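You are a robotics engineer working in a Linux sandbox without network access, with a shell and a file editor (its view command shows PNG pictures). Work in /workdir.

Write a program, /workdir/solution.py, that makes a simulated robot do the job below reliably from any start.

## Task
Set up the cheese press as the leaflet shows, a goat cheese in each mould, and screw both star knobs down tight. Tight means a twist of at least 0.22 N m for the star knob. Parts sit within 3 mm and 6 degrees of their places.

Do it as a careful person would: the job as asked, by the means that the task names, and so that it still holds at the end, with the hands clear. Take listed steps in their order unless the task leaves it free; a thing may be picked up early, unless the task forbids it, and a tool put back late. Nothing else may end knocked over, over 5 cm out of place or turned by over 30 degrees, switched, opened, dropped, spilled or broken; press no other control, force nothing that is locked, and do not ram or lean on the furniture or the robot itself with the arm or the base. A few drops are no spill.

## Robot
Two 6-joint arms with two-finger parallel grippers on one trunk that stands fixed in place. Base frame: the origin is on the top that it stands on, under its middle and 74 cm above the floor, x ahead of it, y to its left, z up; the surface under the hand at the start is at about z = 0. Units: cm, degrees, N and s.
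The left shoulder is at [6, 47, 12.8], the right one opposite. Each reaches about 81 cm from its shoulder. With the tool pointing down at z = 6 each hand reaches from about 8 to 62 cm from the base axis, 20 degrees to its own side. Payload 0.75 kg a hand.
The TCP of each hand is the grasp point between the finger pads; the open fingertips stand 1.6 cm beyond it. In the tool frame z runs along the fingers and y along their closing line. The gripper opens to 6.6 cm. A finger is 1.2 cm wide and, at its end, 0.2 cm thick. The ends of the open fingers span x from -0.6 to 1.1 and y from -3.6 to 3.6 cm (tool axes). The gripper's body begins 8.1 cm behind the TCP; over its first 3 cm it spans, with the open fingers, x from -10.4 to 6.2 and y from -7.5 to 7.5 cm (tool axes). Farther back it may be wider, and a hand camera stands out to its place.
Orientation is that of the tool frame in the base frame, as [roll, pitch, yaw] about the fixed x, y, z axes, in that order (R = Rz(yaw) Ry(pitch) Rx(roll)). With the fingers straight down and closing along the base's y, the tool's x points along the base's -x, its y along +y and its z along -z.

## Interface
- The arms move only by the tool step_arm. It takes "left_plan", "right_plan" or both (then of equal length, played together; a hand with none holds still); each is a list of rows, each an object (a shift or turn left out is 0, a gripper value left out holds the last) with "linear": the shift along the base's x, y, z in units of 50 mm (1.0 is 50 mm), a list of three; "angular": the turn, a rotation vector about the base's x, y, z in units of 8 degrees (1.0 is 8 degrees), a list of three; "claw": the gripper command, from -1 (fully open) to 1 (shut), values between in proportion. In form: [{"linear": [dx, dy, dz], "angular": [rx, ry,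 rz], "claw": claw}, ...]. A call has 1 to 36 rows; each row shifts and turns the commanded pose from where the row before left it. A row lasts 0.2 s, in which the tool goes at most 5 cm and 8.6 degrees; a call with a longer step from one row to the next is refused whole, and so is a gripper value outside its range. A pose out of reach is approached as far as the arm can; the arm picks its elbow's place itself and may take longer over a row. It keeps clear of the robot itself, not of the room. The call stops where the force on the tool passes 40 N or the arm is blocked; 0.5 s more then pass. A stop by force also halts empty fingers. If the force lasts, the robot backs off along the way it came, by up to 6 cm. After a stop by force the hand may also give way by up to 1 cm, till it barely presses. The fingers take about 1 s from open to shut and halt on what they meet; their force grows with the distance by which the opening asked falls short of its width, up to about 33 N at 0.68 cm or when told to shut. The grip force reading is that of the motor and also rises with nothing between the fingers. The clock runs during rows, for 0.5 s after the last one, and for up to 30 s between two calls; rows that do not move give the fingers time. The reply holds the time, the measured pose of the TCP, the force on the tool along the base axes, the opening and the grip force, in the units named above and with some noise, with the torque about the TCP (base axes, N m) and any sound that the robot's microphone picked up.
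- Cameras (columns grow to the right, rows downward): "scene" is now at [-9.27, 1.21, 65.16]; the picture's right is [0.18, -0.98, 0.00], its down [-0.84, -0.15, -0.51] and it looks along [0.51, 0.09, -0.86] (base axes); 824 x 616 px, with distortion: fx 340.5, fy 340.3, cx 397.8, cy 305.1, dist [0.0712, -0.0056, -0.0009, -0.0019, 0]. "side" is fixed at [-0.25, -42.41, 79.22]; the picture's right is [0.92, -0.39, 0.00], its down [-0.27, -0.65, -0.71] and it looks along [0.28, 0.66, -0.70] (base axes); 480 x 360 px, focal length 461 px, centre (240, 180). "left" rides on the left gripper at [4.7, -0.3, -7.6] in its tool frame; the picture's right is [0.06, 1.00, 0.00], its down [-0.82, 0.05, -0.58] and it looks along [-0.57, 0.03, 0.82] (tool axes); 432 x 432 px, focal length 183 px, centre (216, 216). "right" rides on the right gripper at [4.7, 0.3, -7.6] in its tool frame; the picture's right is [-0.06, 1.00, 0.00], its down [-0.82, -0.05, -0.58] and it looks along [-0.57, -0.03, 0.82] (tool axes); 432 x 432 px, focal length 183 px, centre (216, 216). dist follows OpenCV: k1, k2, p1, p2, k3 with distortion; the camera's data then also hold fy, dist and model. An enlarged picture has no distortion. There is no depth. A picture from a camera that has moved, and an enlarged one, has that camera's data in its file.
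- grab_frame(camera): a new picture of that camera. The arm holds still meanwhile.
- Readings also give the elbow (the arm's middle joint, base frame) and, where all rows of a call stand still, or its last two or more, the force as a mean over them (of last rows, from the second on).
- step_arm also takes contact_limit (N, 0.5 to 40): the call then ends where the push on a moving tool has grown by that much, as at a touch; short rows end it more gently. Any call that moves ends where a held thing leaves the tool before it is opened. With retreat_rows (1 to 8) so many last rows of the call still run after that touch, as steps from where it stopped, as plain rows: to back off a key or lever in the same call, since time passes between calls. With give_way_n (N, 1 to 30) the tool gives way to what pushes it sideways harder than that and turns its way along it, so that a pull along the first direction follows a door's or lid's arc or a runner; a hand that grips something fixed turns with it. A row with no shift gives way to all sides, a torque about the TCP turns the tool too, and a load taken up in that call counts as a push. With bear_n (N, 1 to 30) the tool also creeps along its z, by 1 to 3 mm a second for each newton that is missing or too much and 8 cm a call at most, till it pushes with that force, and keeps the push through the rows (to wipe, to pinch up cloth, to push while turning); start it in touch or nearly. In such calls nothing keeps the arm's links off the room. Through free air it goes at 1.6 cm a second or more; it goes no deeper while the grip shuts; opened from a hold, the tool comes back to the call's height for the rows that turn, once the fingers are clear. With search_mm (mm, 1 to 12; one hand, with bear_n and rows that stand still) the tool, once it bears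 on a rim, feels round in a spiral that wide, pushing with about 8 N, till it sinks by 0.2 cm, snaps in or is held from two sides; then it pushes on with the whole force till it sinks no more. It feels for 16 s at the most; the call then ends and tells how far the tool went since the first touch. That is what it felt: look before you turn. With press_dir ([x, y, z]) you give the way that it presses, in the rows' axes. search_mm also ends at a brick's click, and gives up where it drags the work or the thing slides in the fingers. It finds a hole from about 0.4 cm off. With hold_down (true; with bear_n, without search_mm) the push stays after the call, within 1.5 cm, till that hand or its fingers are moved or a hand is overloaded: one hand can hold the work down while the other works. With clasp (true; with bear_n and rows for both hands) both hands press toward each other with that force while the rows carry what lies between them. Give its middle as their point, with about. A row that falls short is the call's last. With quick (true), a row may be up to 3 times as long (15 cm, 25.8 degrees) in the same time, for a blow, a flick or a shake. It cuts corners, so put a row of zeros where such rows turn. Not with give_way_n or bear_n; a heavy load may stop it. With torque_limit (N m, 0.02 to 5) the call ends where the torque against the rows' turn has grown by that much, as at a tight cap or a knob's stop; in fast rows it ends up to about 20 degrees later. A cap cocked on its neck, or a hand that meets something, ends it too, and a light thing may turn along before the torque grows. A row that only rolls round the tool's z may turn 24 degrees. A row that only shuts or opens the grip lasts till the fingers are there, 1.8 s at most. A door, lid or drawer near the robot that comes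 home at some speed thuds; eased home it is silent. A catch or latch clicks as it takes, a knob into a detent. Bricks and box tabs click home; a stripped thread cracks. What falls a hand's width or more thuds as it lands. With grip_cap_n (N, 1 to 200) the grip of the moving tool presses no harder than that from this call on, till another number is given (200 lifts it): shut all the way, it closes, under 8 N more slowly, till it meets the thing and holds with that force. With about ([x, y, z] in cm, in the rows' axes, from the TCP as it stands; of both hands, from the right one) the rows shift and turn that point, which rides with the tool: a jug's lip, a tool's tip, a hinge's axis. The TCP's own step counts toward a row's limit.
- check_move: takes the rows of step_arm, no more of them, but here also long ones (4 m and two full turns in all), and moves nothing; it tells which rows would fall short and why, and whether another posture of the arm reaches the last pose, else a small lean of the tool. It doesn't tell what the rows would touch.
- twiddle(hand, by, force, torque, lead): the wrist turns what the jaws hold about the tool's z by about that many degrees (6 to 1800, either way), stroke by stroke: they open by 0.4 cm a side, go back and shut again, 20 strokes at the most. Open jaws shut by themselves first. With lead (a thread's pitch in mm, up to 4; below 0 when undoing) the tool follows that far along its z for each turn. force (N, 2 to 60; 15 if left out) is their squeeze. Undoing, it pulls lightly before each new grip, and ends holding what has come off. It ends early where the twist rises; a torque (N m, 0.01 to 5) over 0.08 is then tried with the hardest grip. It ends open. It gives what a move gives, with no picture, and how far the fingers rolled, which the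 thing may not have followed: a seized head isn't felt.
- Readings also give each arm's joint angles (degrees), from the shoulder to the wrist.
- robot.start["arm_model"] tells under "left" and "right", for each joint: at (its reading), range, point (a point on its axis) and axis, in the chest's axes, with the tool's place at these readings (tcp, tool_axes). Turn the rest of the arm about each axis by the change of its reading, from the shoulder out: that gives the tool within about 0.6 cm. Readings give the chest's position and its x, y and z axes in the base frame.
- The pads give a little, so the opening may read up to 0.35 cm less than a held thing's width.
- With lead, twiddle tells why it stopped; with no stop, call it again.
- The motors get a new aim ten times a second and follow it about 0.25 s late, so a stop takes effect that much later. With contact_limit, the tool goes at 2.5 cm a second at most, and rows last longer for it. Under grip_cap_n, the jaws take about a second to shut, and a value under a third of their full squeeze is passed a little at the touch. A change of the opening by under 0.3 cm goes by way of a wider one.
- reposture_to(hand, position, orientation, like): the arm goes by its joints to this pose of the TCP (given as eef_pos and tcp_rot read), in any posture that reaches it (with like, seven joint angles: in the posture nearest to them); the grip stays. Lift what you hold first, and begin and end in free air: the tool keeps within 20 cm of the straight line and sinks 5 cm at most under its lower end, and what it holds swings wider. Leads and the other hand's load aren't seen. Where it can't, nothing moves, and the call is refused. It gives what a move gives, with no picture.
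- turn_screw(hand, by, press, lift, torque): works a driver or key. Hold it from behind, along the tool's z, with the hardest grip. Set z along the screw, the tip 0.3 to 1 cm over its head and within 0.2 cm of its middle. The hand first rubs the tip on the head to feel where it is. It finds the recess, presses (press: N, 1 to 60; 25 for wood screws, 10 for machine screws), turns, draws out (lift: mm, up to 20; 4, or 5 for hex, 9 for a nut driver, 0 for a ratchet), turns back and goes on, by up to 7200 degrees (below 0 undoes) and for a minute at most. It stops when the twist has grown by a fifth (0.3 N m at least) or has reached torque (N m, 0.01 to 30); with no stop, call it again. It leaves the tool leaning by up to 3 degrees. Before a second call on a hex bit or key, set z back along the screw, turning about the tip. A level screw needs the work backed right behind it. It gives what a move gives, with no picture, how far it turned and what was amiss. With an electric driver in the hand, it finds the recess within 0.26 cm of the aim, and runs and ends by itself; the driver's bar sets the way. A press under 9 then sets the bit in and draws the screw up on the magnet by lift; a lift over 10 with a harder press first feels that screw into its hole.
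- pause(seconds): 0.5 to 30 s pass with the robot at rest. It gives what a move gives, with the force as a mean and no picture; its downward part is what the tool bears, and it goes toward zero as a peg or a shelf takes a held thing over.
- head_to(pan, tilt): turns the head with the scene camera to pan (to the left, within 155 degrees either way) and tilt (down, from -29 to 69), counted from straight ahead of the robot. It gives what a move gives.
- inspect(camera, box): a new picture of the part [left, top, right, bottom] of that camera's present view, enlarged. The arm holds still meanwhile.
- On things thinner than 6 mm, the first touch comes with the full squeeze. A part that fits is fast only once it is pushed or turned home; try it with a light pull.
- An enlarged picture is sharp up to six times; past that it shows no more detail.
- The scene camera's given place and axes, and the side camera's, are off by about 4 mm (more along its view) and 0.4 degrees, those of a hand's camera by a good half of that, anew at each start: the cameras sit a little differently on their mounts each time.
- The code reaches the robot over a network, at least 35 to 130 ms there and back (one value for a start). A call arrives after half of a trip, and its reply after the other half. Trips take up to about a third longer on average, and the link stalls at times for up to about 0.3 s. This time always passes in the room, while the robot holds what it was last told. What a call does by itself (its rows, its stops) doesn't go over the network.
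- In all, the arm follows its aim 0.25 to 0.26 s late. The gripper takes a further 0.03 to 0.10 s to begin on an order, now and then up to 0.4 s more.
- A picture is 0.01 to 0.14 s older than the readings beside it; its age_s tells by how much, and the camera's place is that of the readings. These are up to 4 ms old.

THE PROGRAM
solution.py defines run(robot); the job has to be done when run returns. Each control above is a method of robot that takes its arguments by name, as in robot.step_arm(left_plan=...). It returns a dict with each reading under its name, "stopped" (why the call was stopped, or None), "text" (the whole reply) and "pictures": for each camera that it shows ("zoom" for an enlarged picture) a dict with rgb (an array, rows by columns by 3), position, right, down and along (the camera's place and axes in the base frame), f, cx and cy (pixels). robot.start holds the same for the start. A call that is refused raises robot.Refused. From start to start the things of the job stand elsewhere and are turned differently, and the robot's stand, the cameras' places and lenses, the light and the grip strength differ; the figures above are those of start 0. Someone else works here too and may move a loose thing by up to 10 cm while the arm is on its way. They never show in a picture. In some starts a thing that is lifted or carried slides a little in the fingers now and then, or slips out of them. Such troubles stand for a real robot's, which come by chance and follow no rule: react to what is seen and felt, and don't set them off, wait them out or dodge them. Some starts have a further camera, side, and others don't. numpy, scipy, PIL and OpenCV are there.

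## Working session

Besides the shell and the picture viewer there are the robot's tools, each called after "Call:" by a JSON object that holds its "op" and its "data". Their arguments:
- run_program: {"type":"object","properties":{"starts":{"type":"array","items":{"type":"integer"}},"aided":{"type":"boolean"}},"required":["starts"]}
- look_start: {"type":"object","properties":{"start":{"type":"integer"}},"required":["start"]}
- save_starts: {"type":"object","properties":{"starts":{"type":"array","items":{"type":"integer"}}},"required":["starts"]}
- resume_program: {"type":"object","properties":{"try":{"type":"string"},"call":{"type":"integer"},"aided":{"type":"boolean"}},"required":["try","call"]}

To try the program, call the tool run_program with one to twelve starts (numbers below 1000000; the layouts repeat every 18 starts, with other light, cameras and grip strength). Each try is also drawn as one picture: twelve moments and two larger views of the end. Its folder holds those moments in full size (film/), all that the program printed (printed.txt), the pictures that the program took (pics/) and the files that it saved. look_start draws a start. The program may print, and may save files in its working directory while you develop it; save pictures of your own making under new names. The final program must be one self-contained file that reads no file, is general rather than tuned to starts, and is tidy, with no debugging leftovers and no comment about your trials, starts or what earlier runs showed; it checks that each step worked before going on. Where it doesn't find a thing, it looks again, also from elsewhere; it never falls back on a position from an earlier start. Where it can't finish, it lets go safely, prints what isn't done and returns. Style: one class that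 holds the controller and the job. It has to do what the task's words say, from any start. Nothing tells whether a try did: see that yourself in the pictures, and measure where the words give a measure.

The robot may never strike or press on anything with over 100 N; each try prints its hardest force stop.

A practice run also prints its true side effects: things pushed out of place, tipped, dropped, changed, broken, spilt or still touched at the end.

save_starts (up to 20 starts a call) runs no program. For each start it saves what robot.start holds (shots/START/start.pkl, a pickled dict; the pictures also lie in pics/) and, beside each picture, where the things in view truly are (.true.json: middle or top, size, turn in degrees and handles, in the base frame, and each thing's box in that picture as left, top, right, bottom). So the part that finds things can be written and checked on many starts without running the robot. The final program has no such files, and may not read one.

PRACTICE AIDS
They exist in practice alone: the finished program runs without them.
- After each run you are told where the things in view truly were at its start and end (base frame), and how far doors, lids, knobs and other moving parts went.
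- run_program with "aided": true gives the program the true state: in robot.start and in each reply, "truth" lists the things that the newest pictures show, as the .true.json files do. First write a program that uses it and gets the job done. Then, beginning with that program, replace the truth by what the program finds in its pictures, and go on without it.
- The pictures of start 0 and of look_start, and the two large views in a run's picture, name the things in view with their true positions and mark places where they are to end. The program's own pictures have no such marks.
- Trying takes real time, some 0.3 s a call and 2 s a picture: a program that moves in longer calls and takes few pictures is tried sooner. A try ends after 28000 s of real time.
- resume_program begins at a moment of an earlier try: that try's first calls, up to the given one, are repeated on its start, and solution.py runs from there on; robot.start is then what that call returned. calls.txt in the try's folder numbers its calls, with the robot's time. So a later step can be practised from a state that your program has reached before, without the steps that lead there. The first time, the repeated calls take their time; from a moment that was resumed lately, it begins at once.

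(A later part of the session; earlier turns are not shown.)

```bash
cd /workdir && cat src/a_vision.py
```

```text
"""Sets up the cheese press: plate, moulds, cheeses, followers, bar, collars, springs, collars and knobs.

The parts are found by fitting their outlines to the pictures. The same fits tell where each hand truly is
and how a part lies in the fingers. Lengths are in cm, angles in degrees; a pose is a 4 x 4 matrix.
"""
import itertools
from types import SimpleNamespace as Record

import cv2
import numpy as np
from scipy.linalg import block_diag
from scipy.spatial.transform import Rotation

# ---------------------------------------------------------------- poses


def pose(place=(0, 0, 0), turn=(0, 0, 0)):
    """The pose with this origin and rotation vector."""
    T = np.eye(4)
    T[:3, :3] = cv2.Rodrigues(np.radians(np.array(turn, float)))[0]
    T[:3, 3] = place
    return T


def inv(T):
    return np.linalg.inv(T)


def put(T, points):
    return np.asarray(points, float) @ T[:3, :3].T + T[:3, 3]


def shifted(T, step):
    return pose(step) @ T


def moved(T, step, about=None):
    """T after a shift step[:3] and a turn step[3:] about its own origin or a given point."""
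    about = T[:3, 3] if about is None else about
    return pose(about + step[:3], step[3:]) @ pose(-about) @ T


def gap(A, B):
    """The shift and turn that take A to B."""
    return np.r_[B[:3, 3] - A[:3, 3], Rotation.from_matrix(B[:3, :3] @ A[:3, :3].T).as_rotvec(degrees=True)]


def norm(v):
    return float(np.linalg.norm(v))


def yaw_of(T):
    return float(np.degrees(np.arctan2(T[1, 0], T[0, 0])))


def tilt_of(T):
    return float(np.degrees(np.arccos(np.clip(T[2, 2], -1, 1))))


def upright(T, place):
    """The pose at this place that stands upright and faces the way that T does."""
    return pose(place, (0, 0, yaw_of(T)))


def wrap(angle, period=360):
    return (angle + period / 2) % period - period / 2


# ---------------------------------------------------------------- the shapes of the parts


def prism(rim, z0, z1, bevel, **more):
    """An upright solid with this outline. Its edges are drawn a little inside where they are rounded."""
    along = np.roll(rim, -1, 0) - np.roll(rim, 1, 0)
    along /= np.linalg.norm(along, axis=1, keepdims=True)
    fields = dict(bore=0, sign=1, lines=True, feet=True, creases=True, solid=True, weight=1.0)
    return Record(rim=rim, out=along[:, ::-1] * [1, -1], z0=z0, z1=z1, inset=0.29 * bevel, **{**fields, **more})


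def disc(r, z0, z1, x=0.0, bevel=0.0, lobe=0.0, **more):
    a = np.linspace(0, 2 * np.pi, 72 if lobe else int(np.clip(24 * r, 24, 56)), endpoint=False)
    radius = r + lobe * np.cos(6 * a)
    rim = np.c_[x + radius * np.cos(a), radius * np.sin(a)]
    return prism(rim, z0, z1, bevel, **{'x': x, 'r': r, 'half': None, 'lines': not lobe, **more})


def block(hx, hy, z0, z1, x=0.0, bevel=0.0, **more):
    u = np.linspace(-1, 1, max(5, int(2.2 * hx)) + 2)[1:-1] * hx
    v = np.linspace(-1, 1, max(5, int(3.0 * hy)) + 2)[1:-1] * hy
    sides = [np.c_[u, 0 * u - hy], np.c_[0 * v + hx, v], np.c_[-u, 0 * u + hy], np.c_[0 * v - hx, -v]]
    solid = prism(np.vstack(sides) + [x, 0], z0, z1, bevel, x=x, r=None, half=(hx, hy), lines=False, **more)
    solid.out = np.vstack([np.tile(n, (len(s), 1)) for s, n in zip(sides, [(0, -1), (1, 0), (0, 1), (-1, 0)])])
    return solid


def ring(r, z, x=0.0, **more):
    """The rim of a hole or a face: an edge without a solid."""
    return disc(r, z, z, x, solid=False, lines=False, feet=False, **{'sign': 0, **more})


def flat(corners, z):
    """A chain of edges at the height z, drawn with its solid on the left."""
    sides = [np.linspace(a, b, int(3 * norm(np.subtract(b, a))) + 9)[1:-1] for a, b in zip(corners, corners[1:])]
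    chain = prism(np.vstack(sides), z, z, 0, x=0, r=None, solid=False, lines=False, feet=False)
    chain.out = np.vstack([np.tile((s[1] - s[0])[::-1] * [1, -1] / norm(s[1] - s[0]), (len(s), 1)) for s in sides])
    return chain


BASE_TOP, ROD_X, ROD_TOP, POCKET_X, OPEN = 2.35, 13.5, 18.6, 6.6, 6.6
STAIRS = [*range(13), 14, 16, 19, 23, 28]
SHAPES = {
    'base': [block(16, 5.5, 0, BASE_TOP, bevel=0.28, creases=False)]
    + [disc(0.385, 3.0, 16.2, s * ROD_X, sign=0, feet=False, creases=False, weight=0.3) for s in (-1, 1)]
    + [disc(0.385, 16.2, ROD_TOP - 0.1, s * ROD_X, sign=0, feet=False, creases=False) for s in (-1, 1)],
    'plate': [block(11, 3.1, 0, 1.08)] + [ring(2.66, 1.08, k * POCKET_X) for k in (-1, 0, 1)]
    + [block(0.25, 1.4, 1.0, 3.0, s * 10.75, bevel=0.1, feet=False, weight=0.0) for s in (-1, 1)],
    'mould': [disc(2.6, 0, 5.6, bore=2.4, sign=0, bevel=0.05, creases=False), ring(2.37, 5.6, sign=1)],
    'cheese': [disc(2.15, 0, 3.8, bevel=0.2, sign=0)],
    'follower': [disc(2.25, 0, 0.75, bevel=0.15, creases=False), disc(0.85, 0.75, 4, bevel=0.1, feet=False, sign=0, weight=0.4)],
    'bar': [block(15.5, 1.7, 0, 1.56)] + [ring(0.46, 1.56, s * ROD_X, weight=1.6) for s in (-1, 1)],
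    'collar': [disc(1.39, 0, 0.75, bevel=0.05, creases=False), ring(0.45, 0.75)],
    'spring': [disc(0.88, 0, 3.5, bevel=0.15, creases=False), ring(0.58, 3.4)],
    'knob': [disc(1.75, 1.47, 2.34, lobe=0.19, bevel=0.1, creases=False), disc(0.8, 0, 1.42, weight=0.0)],
    'board': [block(12.5, 4.28, 0, 1.12, bevel=0.3, creases=False)],
    'turret': [disc(11, 0, 2.5, weight=0.0), disc(6.5, 2.5, 16, weight=0.0)],
    'trunk': [disc(5, 0, 4, weight=0.0), disc(2.5, 4, 13, weight=0.0)],
    'leaflet': [block(10, 22, 0, z1, 9.7 + 0.5 * z0, weight=0.0) for z0, z1 in zip(STAIRS, STAIRS[1:])],
    'sheet': [flat([(12, 21), (0, 21), (0, -21), (12, -21)], 0)],
    'fingers': [flat([(1.25, 0.35), (0.85, 1.55), (-0.2, 1.55), (-0.9, -3.1)], s * OPEN / 2) for s in (-1, 1)],
}
# The mix of log red, green and blue in which a part stands out, and the contrast that makes a clear edge.
TINTS = {
    'base': ((1, -0.6, -0.4), 0.10), 'bar': ((1, -0.6, -0.4), 0.10), 'plate': ((-1, 0.8, 0.2), 0.25),
    'mould': ((-0.3, -0.4, -0.3), 0.12), 'cheese': ((1, 0.3, -1), 0.2), 'follower': ((0.4, 0.6, -1), 0.3),
    'collar': ((-0.4, -0.4, -0.2), 0.2), 'knob': ((-0.4, -0.4, -0.2), 0.2), 'spring': ((1, -1, 0), 0.3),
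    'board': ((-1, 0, 1), 0.3), 'sheet': ((-0.3, 0.3, 0.7), 0.1), 'fingers': ((-0.4, -0.4, -0.2), 0.3),
}
LONG, REVERSIBLE = ('plate', 'bar'), ('cheese', 'bar', 'collar', 'spring')
SYMMETRY = {'base': 180, 'plate': 180, 'bar': 180, 'board': 180, 'knob': 60}


def new_part(kind, T, state='loose'):
    """A part is loose where it stands on the table or the board, and stray where it lies in any other way."""
    return Record(kind=kind, T=T, state=state, score=0.0, shown=0.0, checked=False)


def height(kind):
    return max(s.z1 for s in SHAPES[kind])


def middle_of(part):
    return put(part.T, (0, 0, height(part.kind) / 2))


def overturned(part):
    """The pose of a part with its foot and top exchanged."""
    return part.T @ pose((0, 0, height(part.kind)), (180, 0, 0))


def rims(solid):
    return np.vstack([np.c_[solid.rim, np.full(len(solid.rim), z)] for z in (solid.z0, solid.z1)])


def edges_of(part, eye):
    """Points on the edges that face the eye: place, tangent, outward direction, sign and weight of each."""
    eye = put(inv(part.T), eye)
    rows = []

    def add(points, tangent, out, sign, weight, keep):
        n = len(points)
        rows.append(np.c_[points, np.broadcast_to(tangent, (n, 3)), np.broadcast_to(out, (n, 3)),
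                          np.broadcast_to(sign, n), np.broadcast_to(weight, n)][keep])

    for s in SHAPES[part.kind]:
        if not s.weight:
            continue
        n = len(s.rim)
        facing = ((eye[:2] - s.rim) * s.out).sum(1) > 0
        tangent = np.c_[-s.out[:, 1], s.out[:, 0], np.zeros(n)]
        for z, up in ((s.z1, 1), (s.z0, -1))[:1 + s.feet]:
            face = (eye[2] - z) * up > 0
            points = np.c_[s.rim - s.inset * s.out, np.full(n, z - up * s.inset)]
            if not s.solid:
                add(points, tangent, np.c_[s.out, np.zeros(n)], s.sign, s.weight, np.full(n, face or not s.r))
                continue
            out = np.c_[s.out, np.full(n, up)]
            add(points, tangent, out, s.sign, s.weight, facing != face)
            add(points, tangent, out, 0, 0.4 * s.weight, facing & face & s.creases)
        way = eye[:2] - (s.x, 0)
        if s.lines and norm(way) > 1.05 * s.r:
            z = np.linspace(s.z0, s.z1, int(np.clip(5 * (s.z1 - s.z0), 3, 14)) + 2)[1:-1]
            for side in (-1, 1):
                a = np.arctan2(way[1], way[0]) + side * np.arccos(s.r / norm(way))
                out = np.array([np.cos(a), np.sin(a), 0])
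                add(np.outer(z, (0, 0, 1)) + s.r * out + (s.x, 0, 0), (0, 0, 1), out, s.sign, s.weight, z == z)
    E = np.vstack(rows)
    R = part.T[:3, :3]
    return np.c_[put(part.T, E[:, :3]), E[:, 3:6] @ R.T, E[:, 6:9] @ R.T, E[:, 9:]]


def hides(part, points, eye, margin):
    """Which of the points the part, grown by the margin, hides from the eye."""
    back = inv(part.T)
    P = put(back, points)
    D = put(back, eye) - P
    D[np.abs(D) < 1e-6] = 1e-6
    hidden = np.zeros(len(P), bool)
    for s in SHAPES[part.kind]:
        if not s.solid:
            continue
        Q = P - (s.x, 0, 0)
        slack = margin - s.inset
        spans = [(2, s.z0 - min(slack, 0), s.z1 + min(slack, 0))]
        if s.half:
            spans += [(k, -s.half[k] - slack, s.half[k] + slack) for k in (0, 1)]
        t0, t1 = np.zeros(len(P)), np.ones(len(P))
        for k, low, high in spans:
            a, b = (low - Q[:, k]) / D[:, k], (high - Q[:, k]) / D[:, k]
            t0, t1 = np.maximum(t0, np.minimum(a, b)), np.minimum(t1, np.maximum(a, b))
        hit = t0 < t1
        if s.r:
            def off(t):
                return np.hypot(Q[:, 0] + t * D[:, 0], Q[:, 1] + t * D[:, 1])
            nearest = -(Q[:, :2] * D[:, :2]).sum(1) / (D[:, :2] ** 2).sum(1)
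            hit &= (off(np.clip(nearest, t0, t1)) < s.r + slack) & (np.maximum(off(t0), off(t1)) > s.bore - slack)
        hidden |= hit
    return hidden


# ---------------------------------------------------------------- pictures


def new_view(picture):
    """A picture with its camera; the pose's axes are the picture's right, its down and the line of sight."""
    u, _, vt = np.linalg.svd(np.array([picture['right'], picture['down'], picture['along']], float).T)
    T = pose(picture['position'])
    T[:3, :3] = u @ vt
    rgb = cv2.GaussianBlur(np.asarray(picture['rgb'], np.float32), (0, 0), 0.8)
    return Record(T=T, f=picture['f'], centre=np.array([picture['cx'], picture['cy']]) - 0.5, rgb=rgb,
                  log=np.log(rgb + 12), free=np.ones(rgb.shape[:2], np.uint8))


def project(view, points):
    q = (np.asarray(points, float) - view.T[:3, 3]) @ view.T[:3, :3]
    return q[..., :2] / np.maximum(q[..., 2:], 0.1) * view.f + view.centre


def on_level(view, pixels, z):
    """Where the lines of sight of these pixels meet the height z."""
    pixels = np.asarray(pixels, float)
    rays = np.concatenate([(pixels - view.centre) / view.f, np.ones(pixels.shape[:-1] + (1,))], -1) @ view.T[:3, :3].T
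    return view.T[:3, 3] + rays * ((z - view.T[2, 3]) / np.minimum(rays[..., 2:], -1e-3))


def sample(image, pixels):
    """The image's values at a two-dimensional array of places."""
    pixels = np.clip(pixels, -9, 9999).astype(np.float32)
    return cv2.remap(image, pixels[..., 0], pixels[..., 1], cv2.INTER_LINEAR, borderMode=cv2.BORDER_REPLICATE)


def in_view(view, pixels, border=3):
    h, w = view.free.shape
    u, v = np.rint(np.clip(pixels, -9, 9999)).astype(int).T
    inside = (u >= border) & (u < w - border) & (v >= border) & (v < h - border)
    return (inside & (view.free[np.clip(v, 0, h - 1), np.clip(u, 0, w - 1)] > 0)).T


def outline(view, part, others=()):
    """The edge points of a part that the view shows, with their pixels and outward normals in the picture."""
    eye = view.T[:3, 3]
    E = edges_of(part, eye)
    E = E[in_view(view, project(view, E[:, :3])) & ((E[:, :3] - eye) @ view.T[:3, 2] > 1)]
    for other in others:
        if len(E):
            E = E[~hides(other, E[:, :3], eye, -0.04 if other is part else 0.12)]
    P = E[:, :3]
    uv = project(view, P)
    along = project(view, P + 0.01 * E[:, 3:6]) - uv
    n = along[:, ::-1] * [1, -1] / (np.linalg.norm(along, axis=1, keepdims=True) + 1e-9)
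    n *= np.where(((project(view, P + 0.01 * E[:, 6:9]) - uv) * n).sum(1) < 0, -1, 1)[:, None]
    return Record(P=P, uv=uv, n=n, sign=E[:, 9], weight=E[:, 10])


def contrast(view, kind, line, at, width):
    """How clear an edge there is at each of the places tried for each point of the outline: up to 1."""
    mix, clear = TINTS[kind]
    step = sample(view.log, at - width * line.n[:, None]) - sample(view.log, at + width * line.n[:, None])
    signed = np.clip(step @ np.float32(mix) / clear, -0.5, 1)
    step = np.abs(step)
    any_way = np.minimum(np.maximum(np.maximum(step[..., 0], step[..., 1]), step[..., 2]) / 0.16, 1) * 1.3 - 0.3
    return np.where(line.sign[:, None] > 0, signed, any_way) * in_view(view, at, 0)


def search(views, parts, others, reach, about, budget=500, leads=1):
    """The common motion of the parts, within reach in each of six ways, that lays them best on the views' edges.

    It goes from coarse to fine, follows so many leads, and gives the motion as a pose and the outlines' match there.
    """
    lines = [(view, p.kind, outline(view, p, others)) for view in views for p in parts]
    stride = 1 + sum(len(line.P) for *_, line in lines) // 300
    lines = [(view, kind, Record(**{k: v[::stride] for k, v in vars(line).items()}))
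             for view, kind, line in lines if len(line.P) > 3]
    length = max(sum(line.weight.sum() for *_, line in lines), 12)
    ways = np.flatnonzero(reach)

    def refine(motion, reach, leads):
        nudged = [moved(motion, 0.01 * np.eye(6)[k], about) for k in ways]
        flows = []
        for view, _, line in lines:
            line.uv = project(view, put(motion, line.P))
            flows.append(np.stack([project(view, put(T, line.P)) - line.uv for T in nudged], 1) * 100)
        pace = np.sqrt(np.median((np.vstack(flows) ** 2).sum(2), 0)) + 1e-6
        width = 1.3
        while np.prod(2 * np.ceil(reach * pace / width) + 1) > budget:
            width *= 1.15
        axes = [np.linspace(-r, r, 2 * int(np.ceil(r * p / width)) + 1) for r, p in zip(reach, pace)]
        steps = np.stack(np.meshgrid(*axes), -1).reshape(-1, len(ways))
        total = sum(line.weight @ contrast(view, kind, line, line.uv[:, None] + steps @ flow, max(1.5, 0.8 * width))
                    for (view, kind, line), flow in zip(lines, flows)) / length
        doubts, results = 0.02 * ((steps / reach) ** 2).sum(1), []
        for _ in range(leads if width > 1.6 else 1):
            k = (total - doubts).argmax()
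            result = moved(motion, steps[k] @ np.eye(6)[ways], about), float(total[k])
            if width > 1.6:
                result = refine(result[0], np.minimum(0.7 * reach, 1.4 * width / pace), 1)
            results.append((result[1] - doubts[k], result))
            doubts[(np.abs(steps - steps[k]) * pace < 1.6 * width).all(1)] = 9
        return max(results, key=lambda pair: pair[0])[1]
    return refine(np.eye(4), np.array(reach, float)[ways], leads) if lines else (np.eye(4), 0.0)


def nearest_edges(view, kind, line, reach):
    """For each point of the outline, how far along its normal the picture's edge lies, and how clear it is."""
    s = np.arange(-reach - 1.5, reach + 1.6, 0.5)
    at = line.uv[:, None] + s[:, None] * line.n[:, None]
    side = (line.n[:, ::-1] * [1, -1])[:, None]
    profile = (sample(view.rgb, at - side) + sample(view.rgb, at) + sample(view.rgb, at + side)) / 3
    slope = np.linalg.norm(profile[:, 3:-1] - profile[:, 1:-3], axis=2)
    log = np.log(profile + 12)
    step = log[:, :-6] - log[:, 6:]
    mix, clear = TINTS[kind]
    clarity = np.where(line.sign[:, None] > 0, step @ np.float32(mix) / clear, np.abs(step).max(2) / 0.12)
    a, b, c = slope[:, :-2], slope[:, 1:-1], slope[:, 2:]
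    merit = (b >= a) & (b >= c) & (clarity > 0.3)
    merit = merit * np.sqrt(b * np.clip(clarity, 0, 1.5)) * np.exp(-0.7 * (s[3:-3] / reach) ** 2)
    pick = np.arange(len(merit)), merit.argmax(1)
    a, b, c = a[pick], b[pick], c[pick]
    offset = s[3:-3][pick[1]] + np.clip(0.25 * (a - c) / np.minimum(a - 2 * b + c, -1e-3), -0.5, 0.5)
    return offset, np.clip(clarity[pick], 0, 1) * (merit[pick] > 0)


def spread(shift, turn):
    """The covariance of a pose with these standard deviations, each given for all three axes or for each one."""
    return np.diag(np.r_[np.broadcast_to(shift, 3), np.broadcast_to(turn, 3)].astype(float) ** 2)


FIXED = spread(0, 0)


def on_table(kind, shift):
    """The covariance of a part that stands on a level surface."""
    return spread((shift, shift, 0), (0, 0, (kind in SYMMETRY) * shift * (30 if kind == 'knob' else 5)))


def fit(views, parts, others=(), camera=FIXED, reaches=(4, 2.5, 2), off=()):
    """Moves parts, and the views' common camera, till the outlines lie on the pictures' edges.

    parts holds pairs of a part and its covariance; off tells how far the camera, and then each part, already is from
    where it was expected. Each part gets a score: the share of its outline that was found. The new covariance of
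    the camera and of each part is returned.
    """
    doubt = block_diag(camera, *(doubt for _, doubt in parts))
    free = np.diag(doubt) > 0
    prior = inv(doubt[np.ix_(free, free)])
    total = np.r_[off, np.zeros(len(free) - len(off))]
    for reach in reaches:
        A, residuals, sigmas, weights, owners, shown = [], [], [], [], [], []
        for view, (k, (part, _)) in itertools.product(views, enumerate(parts)):
            eye, R = view.T[:3, 3], view.T[:3, :3]
            line = outline(view, part, others)
            part.score = part.shown = 0.0
            if not len(line.P):
                continue
            offset, clarity = nearest_edges(view, part.kind, line, reach)
            q = (line.P - eye) @ R
            scale = view.f / q[:, 2]
            g = np.c_[line.n, -(line.n * q[:, :2]).sum(1) / q[:, 2]] * scale[:, None] @ R.T
            rows = np.zeros((len(g), len(free)))
            rows[:, :6] = -np.c_[g, np.radians(np.cross(line.P - eye, g))]
            rows[:, 6 * k + 6:6 * k + 12] = np.c_[g, np.radians(np.cross(line.P - part.T[:3, 3], g))]
            A.append(rows[:, free])
            residuals.append(offset)
            sigmas.append(np.hypot(0.35, 0.012 * scale))
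            weights.append(line.weight * clarity)
            shown.append(line.weight)
            owners.append(np.full(len(g), k))
        if not A:
            break
        A, (r, sigma, weight, owner, shown) = np.vstack(A), map(np.concatenate, (residuals, sigmas, weights, owners, shown))
        step = np.zeros(len(free))
        for softness in np.linspace(reach / 2, 0, 6) if free.any() else ():
            w = weight / (1 + ((r - A @ step[free]) / (1.3 * sigma + softness)) ** 2) ** 2 / (2 * sigma) ** 2
            doubt[np.ix_(free, free)] = left = inv((A.T * w) @ A + prior)
            step[free] = left @ (A.T @ (w * r) - prior @ total[free])
        total += step
        for view in views:
            view.T = moved(view.T, step[:6])
        found = np.minimum(2 * weight, shown) * (np.abs(r - A @ step[free]) < 0.3 + 1.5 * sigma)
        for k, (part, _) in enumerate(parts):
            part.T = moved(part.T, step[6 * k + 6:6 * k + 12])
            part.shown = float(shown[owner == k].sum())
            part.score = float(found[owner == k].sum() / max(part.shown, 12))
    return [doubt[k:k + 6, k:k + 6] for k in range(0, len(doubt), 6)]


def share_found(parts):
    """The share of these parts' outlines that their last fit found."""
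    return sum(p.score * p.shown for p in parts) / max(sum(p.shown for p in parts), 12)


def settle_on(views, part, others, reach, turn=0.0):
    """Slides and turns a standing part to where the views show it; gives the match of its outline."""
    turn = 30 if part.kind == 'knob' else turn * (part.kind in SYMMETRY)
    motion, match = search(views, [part], others, (reach, reach, 0, 0, 0, turn), part.T[:3, 3], 1500 if turn else 500)
    part.T = motion @ part.T
    return match


def fit_freely(views, part, others, reach):
    """Moves and tilts a part that may lie in any way to where the views show it."""
    turns = np.array((4, 4, 3)) if part.kind in LONG else 12 * (np.abs(part.T[:3, 2]) < 0.8)
    for ways in ((reach, reach, reach, 0, 0, 3 * (part.kind in LONG)), (0.3, 0.3, 0, *turns)):
        part.T = search(views, [part], others, ways, middle_of(part), 1500, 2)[0] @ part.T
    if part.kind == 'knob':
        spins = [new_part('knob', part.T @ pose(turn=(0, 0, a))) for a in range(0, 60, 10)]
        fit(views, [(spin, FIXED) for spin in spins], [p for p in others if p is not part], reaches=(2,))
        part.T = max(spins, key=lambda spin: spin.score).T
    fit(views, [(part, spread(0.3, turns.max() / 3))], others, reaches=(5, 4, 3, 2))
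```

```bash
cd /workdir && cat src/a2_find.py src/b_arm.py
```

```text
# ---------------------------------------------------------------- finding parts anywhere on the table

CELL = 0.25
TABLE = np.stack(np.meshgrid(np.arange(0, 64, CELL), np.arange(-38, 62, CELL), [0], indexing='ij'), -1)[:, :, 0]
# Colours against the table's, in log units: brightness, red over green, yellow over blue.
HUE_AXES = np.float32([(1 / 6, 1 / 6, 1 / 6), (1, -1, 0), (0.5, 0.5, -1)])
HUES = {'table': (0, 0, 0), 'wood': (-0.12, 0.16, 0.24), 'teal': (-0.15, -0.5, -0.43), 'grey': (-0.33, -0.07, -0.15),
        'cream': (0.18, -0.05, 0.05), 'yellow': (-0.1, 0.11, 0.55), 'red': (-0.33, 0.54, 0.16),
        'blue': (-0.18, -0.29, -0.49)}
# For each kind, in the order of search: its colour, and the height at which that fills its footprint.
LOOKS = {'base': ('wood', BASE_TOP), 'plate': ('teal', 1), 'bar': ('wood', 1.2), 'board': ('blue', 1),
         'mould': ('grey', 5.6), 'cheese': ('cream', 3.8), 'follower': ('yellow', 0.75), 'spring': ('red', 1.8),
         'knob': ('grey', 1.9), 'collar': ('grey', 0.5)}
# The colours that a pale part may also show, with the light on its side.
PALE = {'mould': ('cream', 'table'), 'cheese': ('table',)}
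# The tilts in which a lost part of each kind is looked for.
TILTS = {'mould': (0, 22, 45, 68, 90, 115, 180), 'cheese': (0, 22, 45, 68, 90), 'follower': (0, 25, 50, 85, 113, 150),
         'spring': (0, 35, 65, 90), 'collar': (0, 25, 55, 90), 'knob': (0, 25, 50, 90, 150, 180)}


def beside(part, points):
    """For each solid of a part and each point, the level distance between them, and the solids' tops."""
    gaps, tops = [], []
    for s in SHAPES[part.kind]:
        if not s.solid:
            continue
        corners = put(part.T, rims(s))
        tops.append(corners[:, 2].max())
        if s.r and abs(part.T[2, 2]) > 0.999:
            gaps.append(np.linalg.norm(points[..., :2] - corners[:, :2].mean(0), axis=-1) - s.r)
            continue
        x, y = part.T[:2, 2 if s.r else 0]
        axes = np.array([(x, -y), (y, x)]) / np.hypot(x, y)
        Q, corners = points[..., :2] @ axes, corners[:, :2] @ axes
        gaps.append(np.linalg.norm(Q - np.clip(Q, corners.min(0), corners.max(0)), axis=-1))
    return np.array(gaps), np.array(tops)


def part_points(kind):
    return np.vstack([rims(s)[::1 if s.half else 3] * (k, k, 1) for s in SHAPES[kind] if s.solid for k in (0.5, 1)])


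def lowest(part):
    return put(part.T, part_points(part.kind))[:, 2].min()


def overlaps(a, b):
    """Whether two parts would fill the same space."""
    for p, q in ((a, b), (b, a)):
        points = put(p.T, rims(SHAPES[p.kind][0]) * (0.8, 0.8, 1))
        gaps, tops = beside(q, points)
        if ((gaps < 0.01) & (tops[:, None] > points[:, 2].min() + 0.3)).any() and lowest(q) < points[:, 2].max() - 0.3:
            return True
    return False


def stand(part, others):
    """Sets a part on the board where it is over it, else on the table."""
    raised = any(o.kind == 'board' and beside(o, part.T[:3, 3])[0][0] < 0.01 for o in others)
    part.T[2, 3] = raised * height('board')


def silhouette(view, clouds, grow=0):
    """The pixels that lie between the points of any of these clouds."""
    inside = np.zeros_like(view.free)
    for points in clouds:
        points = points[(points - view.T[:3, 3]) @ view.T[:3, 2] > 1]
        if len(points):
            hull = cv2.convexHull(np.clip(project(view, points), -9000, 9000).astype(np.int32))
            cv2.fillConvexPoly(inside, hull, 1)
            cv2.polylines(inside, [hull], True, 1, 1 + 2 * int(grow))
    return inside > 0


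def clouds_of(parts):
    return [put(p.T, rims(s)) for p in parts for s in SHAPES[p.kind] if s.solid]


def cover(view, clouds):
    """Marks what lies between the points of each cloud as hidden."""
    view.free[silhouette(view, clouds, 1 + view.f / 160)] = 0


def read_colours(view, known):
    """Notes how likely each pixel of a view is to show each colour; the bare table is the measure."""
    hues = cv2.resize(view.log, None, fx=0.5, fy=0.5, interpolation=cv2.INTER_AREA) @ HUE_AXES.T
    pixels = project(view, TABLE[::3, ::3])
    shown = in_view(view, pixels, 0) & (sample(np.float32(silhouette(view, clouds_of(known), 3)), pixels) == 0)
    if shown.sum() > 100:
        hues -= np.median(sample(hues, pixels / 2)[shown], 0)
        seen = sample(hues, pixels / 2)[shown]
        bare = (np.abs(seen) < (0.2, 0.05, 0.06)).all(1)
        a, b, c = np.linalg.lstsq(np.c_[pixels[shown] / 2, np.ones(len(seen))][bare], seen[bare, 0], rcond=None)[0]
        v, u = np.indices(hues.shape[:2])
        hues[..., 0] -= a * u + b * v + c
    votes = {name: 1 / (((hues - np.float32(hue)) ** 2).sum(2) + 0.002) ** 2 for name, hue in HUES.items()}
    total = sum(votes.values())
    view.colours = {name: vote / total for name, vote in votes.items()}


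def colour_map(view, *names):
    return cv2.resize(sum(view.colours[name] for name in names), view.free.shape[::-1])


def stencil(kind, yaw):
    """Weights that sum a map over the kind's footprint, less a band around it."""
    solid = SHAPES[kind][0]
    n = int(np.abs(solid.rim).max() * 1.1 / CELL) + 6
    grid = np.stack(np.meshgrid(*[np.arange(-n, n + 1) * CELL] * 2, indexing='ij'), -1) @ pose(turn=(0, 0, yaw))[:2, :2]
    outside = (np.abs(grid) - solid.half).max(2) if solid.half else np.linalg.norm(grid, axis=2) - solid.r
    inner, band = outside < -0.1, (outside > 0.3) & (outside < 1.1)
    return np.float32(inner / inner.sum() - 0.7 * band / band.sum())


def candidates(views, maps, kind, foot):
    """The likeliest places for upright parts of this kind, with how well the views' maps fit there."""
    share, count = np.zeros((2,) + TABLE.shape[:2], np.float32)
    for view, likeness in zip(views, maps):
        pixels = project(view, TABLE + (0, 0, foot + LOOKS[kind][1]))
        shown = in_view(view, pixels, 0)
        share += shown * sample(likeness, pixels)
        count += shown
    share /= np.maximum(count, 1)
    yaws = np.arange(0, 180, 4) if SHAPES[kind][0].half else [0]
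    sums = np.stack([cv2.filter2D(share, -1, stencil(kind, yaw), borderType=cv2.BORDER_CONSTANT) for yaw in yaws])
    best = sums.max(0)
    for _ in range(3 if len(yaws) > 1 else 14):
        cell = np.unravel_index(best.argmax(), best.shape)
        if best[cell] < 0.12:
            return
        yield new_part(kind, pose(TABLE[cell] + (0, 0, foot), (0, 0, yaws[sums[:, cell[0], cell[1]].argmax()]))), best[cell]
        best[np.linalg.norm(TABLE - TABLE[cell], axis=2) < 2.5] = 0


def find_parts(views, wanted, known, least=0.6):
    """Up to the wanted number of each kind that stand on the table or the board, apart from the known parts."""
    found = []
    for view in views:
        read_colours(view, known)
    for kind in filter(wanted.get, LOOKS):
        around, tried = known + found, []
        maps = [colour_map(view, LOOKS[kind][0]) for view in views]
        feet = (height('board'), 0) if kind == 'cheese' else (0,)
        for part, colour in (pair for foot in feet for pair in candidates(views, maps, kind, foot)):
            sure = [p for merit, p in tried if merit > 0.78]
            if len(sure) >= wanted[kind]:
                break
            if any(overlaps(part, other) for other in around + sure):
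                continue
            for _ in feet:
                stand(part, around)
                match = settle_on(views, part, around + [part], 0.9, 4)
            if match > 0.4 and not any(overlaps(part, other) for other in around + sure):
                fit(views, [(part, on_table(kind, 0.3))], around + [part], reaches=(4, 2.5))
                tried.append((0.6 * part.score + 0.25 * match + 0.15 * colour, part))
        for merit, part in sorted(tried, key=lambda pair: -pair[0]):
            room = sum(p.kind == kind for p in found) < wanted[kind] and not any(overlaps(part, p) for p in found)
            if room and merit > least - 0.15 * (kind == 'board'):
                found.append(part)
    return found


def find_leaflet(views):
    """The sheet that leans behind the parts."""
    sheet = new_part('sheet', pose((53, 14, 0), (0, -62, 0)))
    sheet.T = search(views, [sheet], [], (8, 12, 0, 0, 0, 3), sheet.T[:3, 3], 6000, 5)[0] @ sheet.T
    fit(views, [(sheet, spread((0.5, 0.5, 0), (0, 2, 1)))], reaches=(7, 5, 3))
    return sheet


def odd_colour(view, kind, known):
    """How likely each pixel is to show the kind's colour where no known part of that colour is."""
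    colour = LOOKS[kind][0]
    return colour_map(view, colour) * ~silhouette(view, clouds_of(p for p in known if LOOKS[p.kind][0] == colour), 3)


def clues(view, kind, known):
    """The pixels around which the view has the kind's colour, or edges, that the known parts don't account for."""
    edges = np.hypot(*(cv2.Sobel(view.log, -1, *way) / 8 for way in ((1, 0), (0, 1)))).max(2)
    alike = [p for p in known if LOOKS[p.kind][0] in (LOOKS[kind][0], *PALE.get(kind, ()))]
    colour = odd_colour(view, kind, known)
    if kind in PALE:
        colour += colour_map(view, *PALE[kind]) * silhouette(view, clouds_of(known)) * ~silhouette(view, clouds_of(alike), 3)
    edges = 3 * np.clip(edges / 0.02 - 0.5, 0, 1) * ~silhouette(view, clouds_of(known), 4)
    size = SHAPES[kind][0].r * view.f / (1.15 * view.T[2, 3])
    shown, pixels = view.free * silhouette(view, [TABLE[::8, ::8].reshape(-1, 3)]), []
    for clue in (colour, colour + edges):
        clue = cv2.GaussianBlur(np.float32(clue * shown), (0, 0), 0.7 * size)
        for _ in range(3):
            for u, v in pixels:
                cv2.circle(clue, (int(u), int(v)), int(1.3 * size), 0, -1)
            if clue.max() > 0.15:
                pixels.append(np.array(np.unravel_index(clue.argmax(), clue.shape)[::-1]))
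    return pixels


def feet_at(view, pixel, kind, known):
    """The heights of the surfaces on which a part that is seen at this pixel may lie."""
    levels = np.arange(0, 13, 0.4)
    places = np.array([on_level(view, pixel, z + height(kind) / 2) for z in levels])
    under = [np.where(gaps < 1, tops[:, None], 0) for gaps, tops in (beside(p, places) for p in known)]
    under = np.vstack([0 * levels] + under)
    near = np.abs(under - levels) < 0.3
    feet = []
    for z in np.unique(under[near]):
        if not feet or z > feet[-1] + 1.5:
            feet.append(z)
    return feet


def guesses(view, kind, known):
    """Poses in which a lost part may lie, each with the reach of a search around it."""
    if kind in LONG:
        colour = odd_colour(view, kind, known)
        for foot in (0.5, 2.8, 5.6, 11):
            for part, _ in candidates([view], [colour], kind, foot):
                for tilt in itertools.product((-20, 0, 20), (-14, -7, 0, 7, 14), [0]):
                    yield part.T @ pose(turn=tilt), (1.5, 1.5, 0, 0, 0, 4)
        return
    for pixel in clues(view, kind, known):
        for foot, tilt in itertools.product(feet_at(view, pixel, kind, known), TILTS[kind]):
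            for way in np.linspace(0, 360, int(15 * np.sin(np.radians(tilt))) + 1, endpoint=False):
                part = new_part(kind, pose(turn=(0, 0, way)) @ pose(turn=(0, tilt, 0)))
                middle = middle_of(part)
                yield shifted(part.T, on_level(view, pixel, foot + middle[2] - lowest(part)) - middle), (1.6, 1.6, 0, 0, 0, 0)


def find_stray(views, kind, known, more=()):
    """The best sighting of a part that may lie anywhere and in any way, also at the further poses given, and its merit."""
    best = None, 0
    for view in views:
        read_colours(view, known)
        colour, tried = colour_map(view, LOOKS[kind][0], *PALE.get(kind, ())), []
        for T, reach in [(T, (0.3, 0.3, 0, 0, 0, 0)) for T in more] + list(guesses(view, kind, known)):
            part = new_part(kind, T, 'stray')
            around = [p for p in known if beside(p, T[:3, 3])[0].min() < 14] + [part]
            motion, match = search([view], [part], around, reach, middle_of(part), 250)
            part.T = motion @ T
            tried.append((match, part, around))
        for match, part, around in sorted(tried, key=lambda trial: -trial[0])[:16]:
            fit_freely([view], part, around, 0.4)
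            face = silhouette(view, clouds_of([part])) & (view.free > 0)
            merit = 0.6 * part.score + 0.15 * match + 0.25 * min(2 * colour[face].sum() / max(face.sum(), 1), 1)
            if merit > best[1] and lowest(part) > -1:
                best = part, merit
    return best


# ---------------------------------------------------------------- the arms

JOINTS = [0, 1, 3, 4, 5, 6]
# How far an arm may differ from its readings: the joints' zeros, the sag of three joints, the arm's place and lean,
# and last a shift and turn of the tool that hold only near its present pose.
ARM_SPREAD = np.r_[[2.0, 2.0, 2.5, 3.5, 3.5, 3.5], [0.7, 1.5, 0.7], [0.5, 0.5, 0.4, 0.3, 0.3], [0.17] * 3, [0.35] * 3]


def new_arm(name, model, chest):
    axes = np.array(model['axis'], float)[JOINTS]
    tool = pose(model['tcp'])
    tool[:3, :3] = Rotation.from_matrix(np.array(model['tool_axes']).T).as_matrix()
    points = np.array(model['point'], float)[JOINTS]
    limits = np.array(model['range'], float)[JOINTS] + (3, -3)
    limits[[2, 4], 0] = 26, 18
    return Record(name=name, axes=axes / np.linalg.norm(axes, axis=1, keepdims=True), points=points, chest=pose(chest),
                  tool=tool, at=np.array(model['at'], float)[JOINTS], limits=limits, shoulder=points[1] + chest,
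                  wrist=put(inv(tool), points[4]), errors=np.zeros(len(ARM_SPREAD)),
                  doubt=np.diag(ARM_SPREAD ** 2), seen=tool, lead=np.zeros(6), mount=None, calibrated=False,
                  shut=False, held=None, grip=None)


def chain(arm, q):
    """The tool's pose as it is read at these joint angles, and each joint's axis and place."""
    T, axes, points = arm.chest, [], []
    for axis, point, angle in zip(arm.axes, arm.points, q - arm.at):
        axes.append(T[:3, :3] @ axis)
        points.append(T[:3, :3] @ point + T[:3, 3])
        step = pose(turn=axis * angle)
        step[:3, 3] = point - step[:3, :3] @ point
        T = T @ step
    return T @ arm.tool, np.array(axes), np.array(points)


def loads(arm, q):
    """How heavily the arm's weight bears on each joint."""
    T, axes, points = chain(arm, q)
    levers = np.array([points[0], points[2] + points[4] - points[1], points[4], T[:3, 3], T[:3, 3], points[5]]) - points
    return (levers[:, 0] * axes[:, 1] - levers[:, 1] * axes[:, 0]) / 30


def true_pose(arm, q=None, errors=None):
    """Where the tool truly is, now or at these joint readings."""
    q, e = arm.q if q is None else q, arm.errors if errors is None else errors
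    T, _, points = chain(arm, q + e[:6] + loads(arm, q) * (0, e[6], e[7], 0, e[8], 0))
    return moved(moved(T, np.r_[e[9:14], 0], points[0]), e[14:])


def expect(arm, mount):
    """The pose of a thing that rides on the tool, how it depends on the arm's errors, and its covariance."""
    tool = true_pose(arm)
    fade = np.r_[np.ones(14), np.full(6, 0.95 * np.exp(-norm(gap(arm.seen, tool) / np.repeat((20, 90), 3))))]
    arm.doubt = arm.doubt * np.outer(fade, fade) + np.diag(ARM_SPREAD ** 2 * (1.0001 - fade ** 2))
    arm.errors = arm.errors * fade
    arm.seen, T = tool, true_pose(arm) @ mount
    H = np.stack([gap(T, true_pose(arm, errors=arm.errors + 0.01 * e) @ mount) * 100 for e in np.eye(len(fade))], 1)
    return Record(T=T, H=H, doubt=H @ arm.doubt @ H.T, mount=mount)


def learn(arm, expected, seen, doubt):
    """Updates the arm's errors from the pose in which such a thing was seen, and the covariance that is left."""
    gain = arm.doubt @ expected.H.T @ inv(expected.doubt)
    arm.errors = arm.errors + gain @ gap(expected.T, seen)
    arm.doubt = arm.doubt - gain @ (expected.doubt - doubt) @ gain.T
    arm.seen = seen @ inv(expected.mount)
    for _ in range(2):
        arm.errors[14:] += gap(true_pose(arm), arm.seen)


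def joints_for(arm, goal, q, as_read=False):
    """The joint readings, near q, that bring the tool to the goal; None where it is out of reach."""
    q = np.array(q, float)
    for _ in range(14):
        T, axes, points = chain(arm, q)
        miss = gap(T if as_read else true_pose(arm, q), goal)
        if norm(miss[:3]) < 0.003 and norm(miss[3:]) < 0.015:
            return q
        J = np.c_[np.radians(np.cross(axes, T[:3, 3] - points)), axes].T
        step = np.linalg.solve(J.T @ J + 1e-5 * np.eye(6), J.T @ miss)
        q = q + step * min(1, 30 / np.abs(step).max())
        if not as_read:
            q = np.clip(q, *arm.limits.T)
    return None


def facing_down(place, yaw):
    return pose(place, (0, 0, yaw)) @ pose(turn=(0, 180, 0))


def posture_for(arm, goal):
    """A first guess at the joint angles for a pose with the fingers pointing down."""
    way = put(goal, arm.wrist) - arm.shoulder
    heading = np.degrees(np.arctan2(way[1], way[0]))
    return np.array([heading * arm.axes[0, 2], 10, 80, 0, 90, wrap(yaw_of(goal) - heading - 180) * -arm.axes[0, 2]])


def posture_at(arm, goal):
    """The joint readings for a pose with the fingers pointing more or less down; None where it is out of reach."""
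    return joints_for(arm, goal, posture_for(arm, goal))


def straight_yaw(arm, place):
    """The yaw of a part at this place that the hand faces with its wrist not rolled."""
    way = place - arm.shoulder
    yaw = np.degrees(np.arctan2(way[1], way[0]))
    q = posture_at(arm, facing_down(place + (0, 0, 4), yaw))
    return yaw if q is None else yaw + q[5] * arm.axes[0, 2]


def strain(arm, tool, rise):
    """How awkward a pose is: for the stretch that it takes above it, the wrist's roll and the arm's own turret."""
    wrist = put(tool, arm.wrist) - arm.shoulder
    stretch, roll = norm(wrist + (0, 0, rise)), abs(posture_for(arm, tool)[5])
    tip = norm((tool[:3, 3] - arm.shoulder)[:2])
    room = min(tip - 12.4, 0.63 * tip + 0.37 * norm(wrist[:2]) - 13.7) - 0.07 * min(roll, 60)
    return (max(stretch - 52, 0) / 4) ** 2 + 99 * (stretch > 60) + (roll / 110) ** 4 + 3 * max(1.5 - room, 0) ** 2


def play_of(arm, q):
    """By how much each joint trails its command through friction, and how far the arm's weight takes it beyond."""
    lever = norm((chain(arm, q)[0][:3, 3] - arm.shoulder)[:2])
    return np.array([0.12, 0.017 * lever, 0.4, 0.09, 0.15, 0.07]), loads(arm, q) * (0, 0.5, 0.43, 1.25, 1.15, 0)


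def forearm(arm, q):
    """Points along the underside of the forearm."""
    points = chain(arm, q)[2]
    return (np.linspace(points[4], points[2], 12)[:8, None] + [(-2, 0, -3), (2, 0, -3), (0, -2, -3), (0, 2, -3)]).reshape(-1, 3)


# ---------------------------------------------------------------- the hand and the room that it needs

TIP, PAD_X = 1.55, 0.3
# Cross-sections of a finger in the tool frame: z, least and greatest x, thickness.
FINGER = np.array([(-7.4, -2.3, 2.9, 2.6), (-5.5, -2.3, 2.9, 2.6), (-3.4, -1.2, 2.7, 1.9), (-1.0, -0.7, 1.7, 1.1),
                   (TIP, -0.25, 0.9, 0.22)])


def slab(x0, x1, y, front, back):
    """Points on the front and back of a box in the tool frame."""
    return [(u, v, z) for z, pitch in ((front, 1), (back, 2.5)) for u in np.linspace(x0, x1, int((x1 - x0) / pitch) + 2)
            for v in np.linspace(-y, y, int(2 * y / pitch) + 2)]


BODY = np.array(slab(-3.3, 3.3, 3.9, -7.4, -11) + slab(-2.45, 2.45, 7.4, -7.4, -11) + slab(3.4, 6.3, 0.99, -6.6, -9)
                + slab(-11.2, -3.3, 2.45, -9.3, -15) + slab(-2.9, 2.9, 2.9, -15, -20))


def finger_points(opening, side, z):
    x0, x1, thick = (np.interp(z, FINGER[:, 0], column) for column in FINGER[:, 1:].T)
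    return np.vstack([np.c_[x, side * (opening / 2 + y), z] for x in (x0, (x0 + x1) / 2, x1) for y in (0 * thick, thick)])


def hand_points(opening):
    z = np.linspace(FINGER[0, 0], TIP, 12)
    return np.vstack([BODY, finger_points(opening, -1, z), finger_points(opening, 1, z)])


def mask_hand(view, opening):
    """Marks what the fingers and their rail cover in a view whose world is the tool's frame."""
    rail = np.array([(-6, y, z) for z in (-5.6, -7.3) for y in (-15, 15)])
    cover(view, [rail] + [finger_points(opening, side, FINGER[1:, 0]) for side in (-1, 1)])


def mask_arm(view, arm):
    """Marks what an arm covers."""
    joints, cube = chain(arm, arm.q)[2][[1, 2, 4]], np.array(list(itertools.product((-3, 3), repeat=3)))
    links = [np.vstack([a + cube, b + cube]) for a, b in zip(joints, joints[1:])]
    cover(view, links + [put(true_pose(arm), hand_points(arm.opening))])


def clearances(points, parts):
    """For each solid of the parts and each set of points, how far they are apart. Height above counts threefold."""
    rows = [np.full(len(points), np.inf)]
    for part in parts:
        gaps, tops = beside(part, points)
        room = np.hypot(np.maximum(gaps, 0), 3 * np.maximum(points[..., 2] - tops[:, None, None], 0)).min(2)
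        rows.append(room.min(0) if part.kind == 'leaflet' else room)
    return np.vstack(rows)


def lifts(points, parts, margin):
    """By how much each set of points has to rise to pass over the table and the parts."""
    need = 1.0 - points[..., 2]
    for part in parts:
        gaps, tops = beside(part, points)
        need = np.maximum(need, np.where(gaps < margin, tops[:, None, None] + 1.4 - points[..., 2], 0).max(0))
    return np.maximum(need.max(1), 0)


def arch(heights):
    """The lowest curve without dips that lies over these heights."""
    n = len(heights)
    curve = np.array(heights, float)
    for i in range(n):
        for j in range(i + 2, n):
            curve[i:j + 1] = np.maximum(curve[i:j + 1], np.linspace(heights[i], heights[j], j - i + 1))
    return curve


# For each kind: its width between the pads, and the heights above its foot of the fingertips and of the pinch.
GRIPS = {'plate': (6.2, 0.5, 0.8), 'mould': (5.2, 3.2, 4.1), 'cheese': (4.3, 2.3, 3.0), 'follower': (1.7, 1.9, 2.8),
         'bar': (3.4, 0.25, 0.9), 'collar': (2.8, 0.12, 0.45), 'spring': (1.8, 1.6, 2.4), 'knob': (3.8, 1.0, 1.8)}
SQUEEZE = dict(plate=25, mould=14, cheese=5, follower=20, bar=33, collar=20, spring=14, knob=20)
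# The tilt from which a part safely falls upright.
RIGHTS_FROM = dict(plate=0, mould=22, cheese=25, follower=35, bar=0, collar=40, spring=12, knob=8)


def fingertips(tool, kind):
    """The corners of the fingertips of a hand that is shut on a part."""
    return put(tool, [(x, y * GRIPS[kind][0] / 2, TIP) for x in FINGER[-1, 1:3] for y in (-1, 1)])


def gape_for(kind):
    return min(GRIPS[kind][0] + (0.9 if kind == 'bar' else 1.4), OPEN)


def grip_of(kind, lean, side=0):
    """The tool's pose in the frame of a part that it holds, leaning about the closing line and sideways."""
    _, tips, pinch = GRIPS[kind]
    pad = 0 if kind == 'knob' else PAD_X + 0.4 * (lean > 0)
    T = pose((0, 0, pinch), (side, 0, 0)) @ pose(turn=(0, 180 + lean, 0)) @ pose((-pad, 0, pinch - tips - TIP))
    return shifted(T, (0, 0, tips - fingertips(T, kind)[:, 2].min()))


def waist_grip(kind, lean):
    """A slanting grip across the middle of a round part, with which the hand can stand it up."""
    waist = GRIPS[kind][2] if kind in ('follower', 'knob') else height(kind) / 2
    return pose((0, 0, waist), (0, 180 + lean, 0)) @ pose((-PAD_X, 0, min(GRIPS[kind][0] / 4, 0.9) - TIP))


def grips_for(kind, on_table, lying):
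    """The grips that suit a part, each with a cost."""
    leans = {'knob': (0, -10, -20) if on_table else (0,), 'bar': (0, -8, -16, -24, -32)}.get(kind, (0, -10, -20, -30, 15, 22))
    sides = (0, -5, 5, -9, 9) if kind == 'bar' else (0,)
    grips = [((lean / 15) ** 2 + (side / 10) ** 2, grip_of(kind, lean, side)) for lean in leans for side in sides]
    if lying and on_table and kind not in LONG:
        grips += [(2, waist_grip(kind, way * lean)) for way in (-1, 1) for lean in (42, 50, 58, 66, 78)]
    return grips


def tipped(kind, grip):
    """The pose in which a part is set on the table: on its edge, where the hand would else lean too far."""
    lean = np.degrees(np.arctan2(-grip[0, 2], -grip[2, 2]))
    over = np.clip(lean - np.clip(lean, -32, 32), -RIGHTS_FROM[kind], RIGHTS_FROM[kind])
    part = new_part(kind, pose(turn=(0, -over, 0)))
    return shifted(part.T, (0, 0, -lowest(part)))


def askew(grip):
    """Whether a held part lies off the axis that the wrist rolls about."""
    return norm(grip[:2, 3]) > 0.3 or tilt_of(grip) < 174
```

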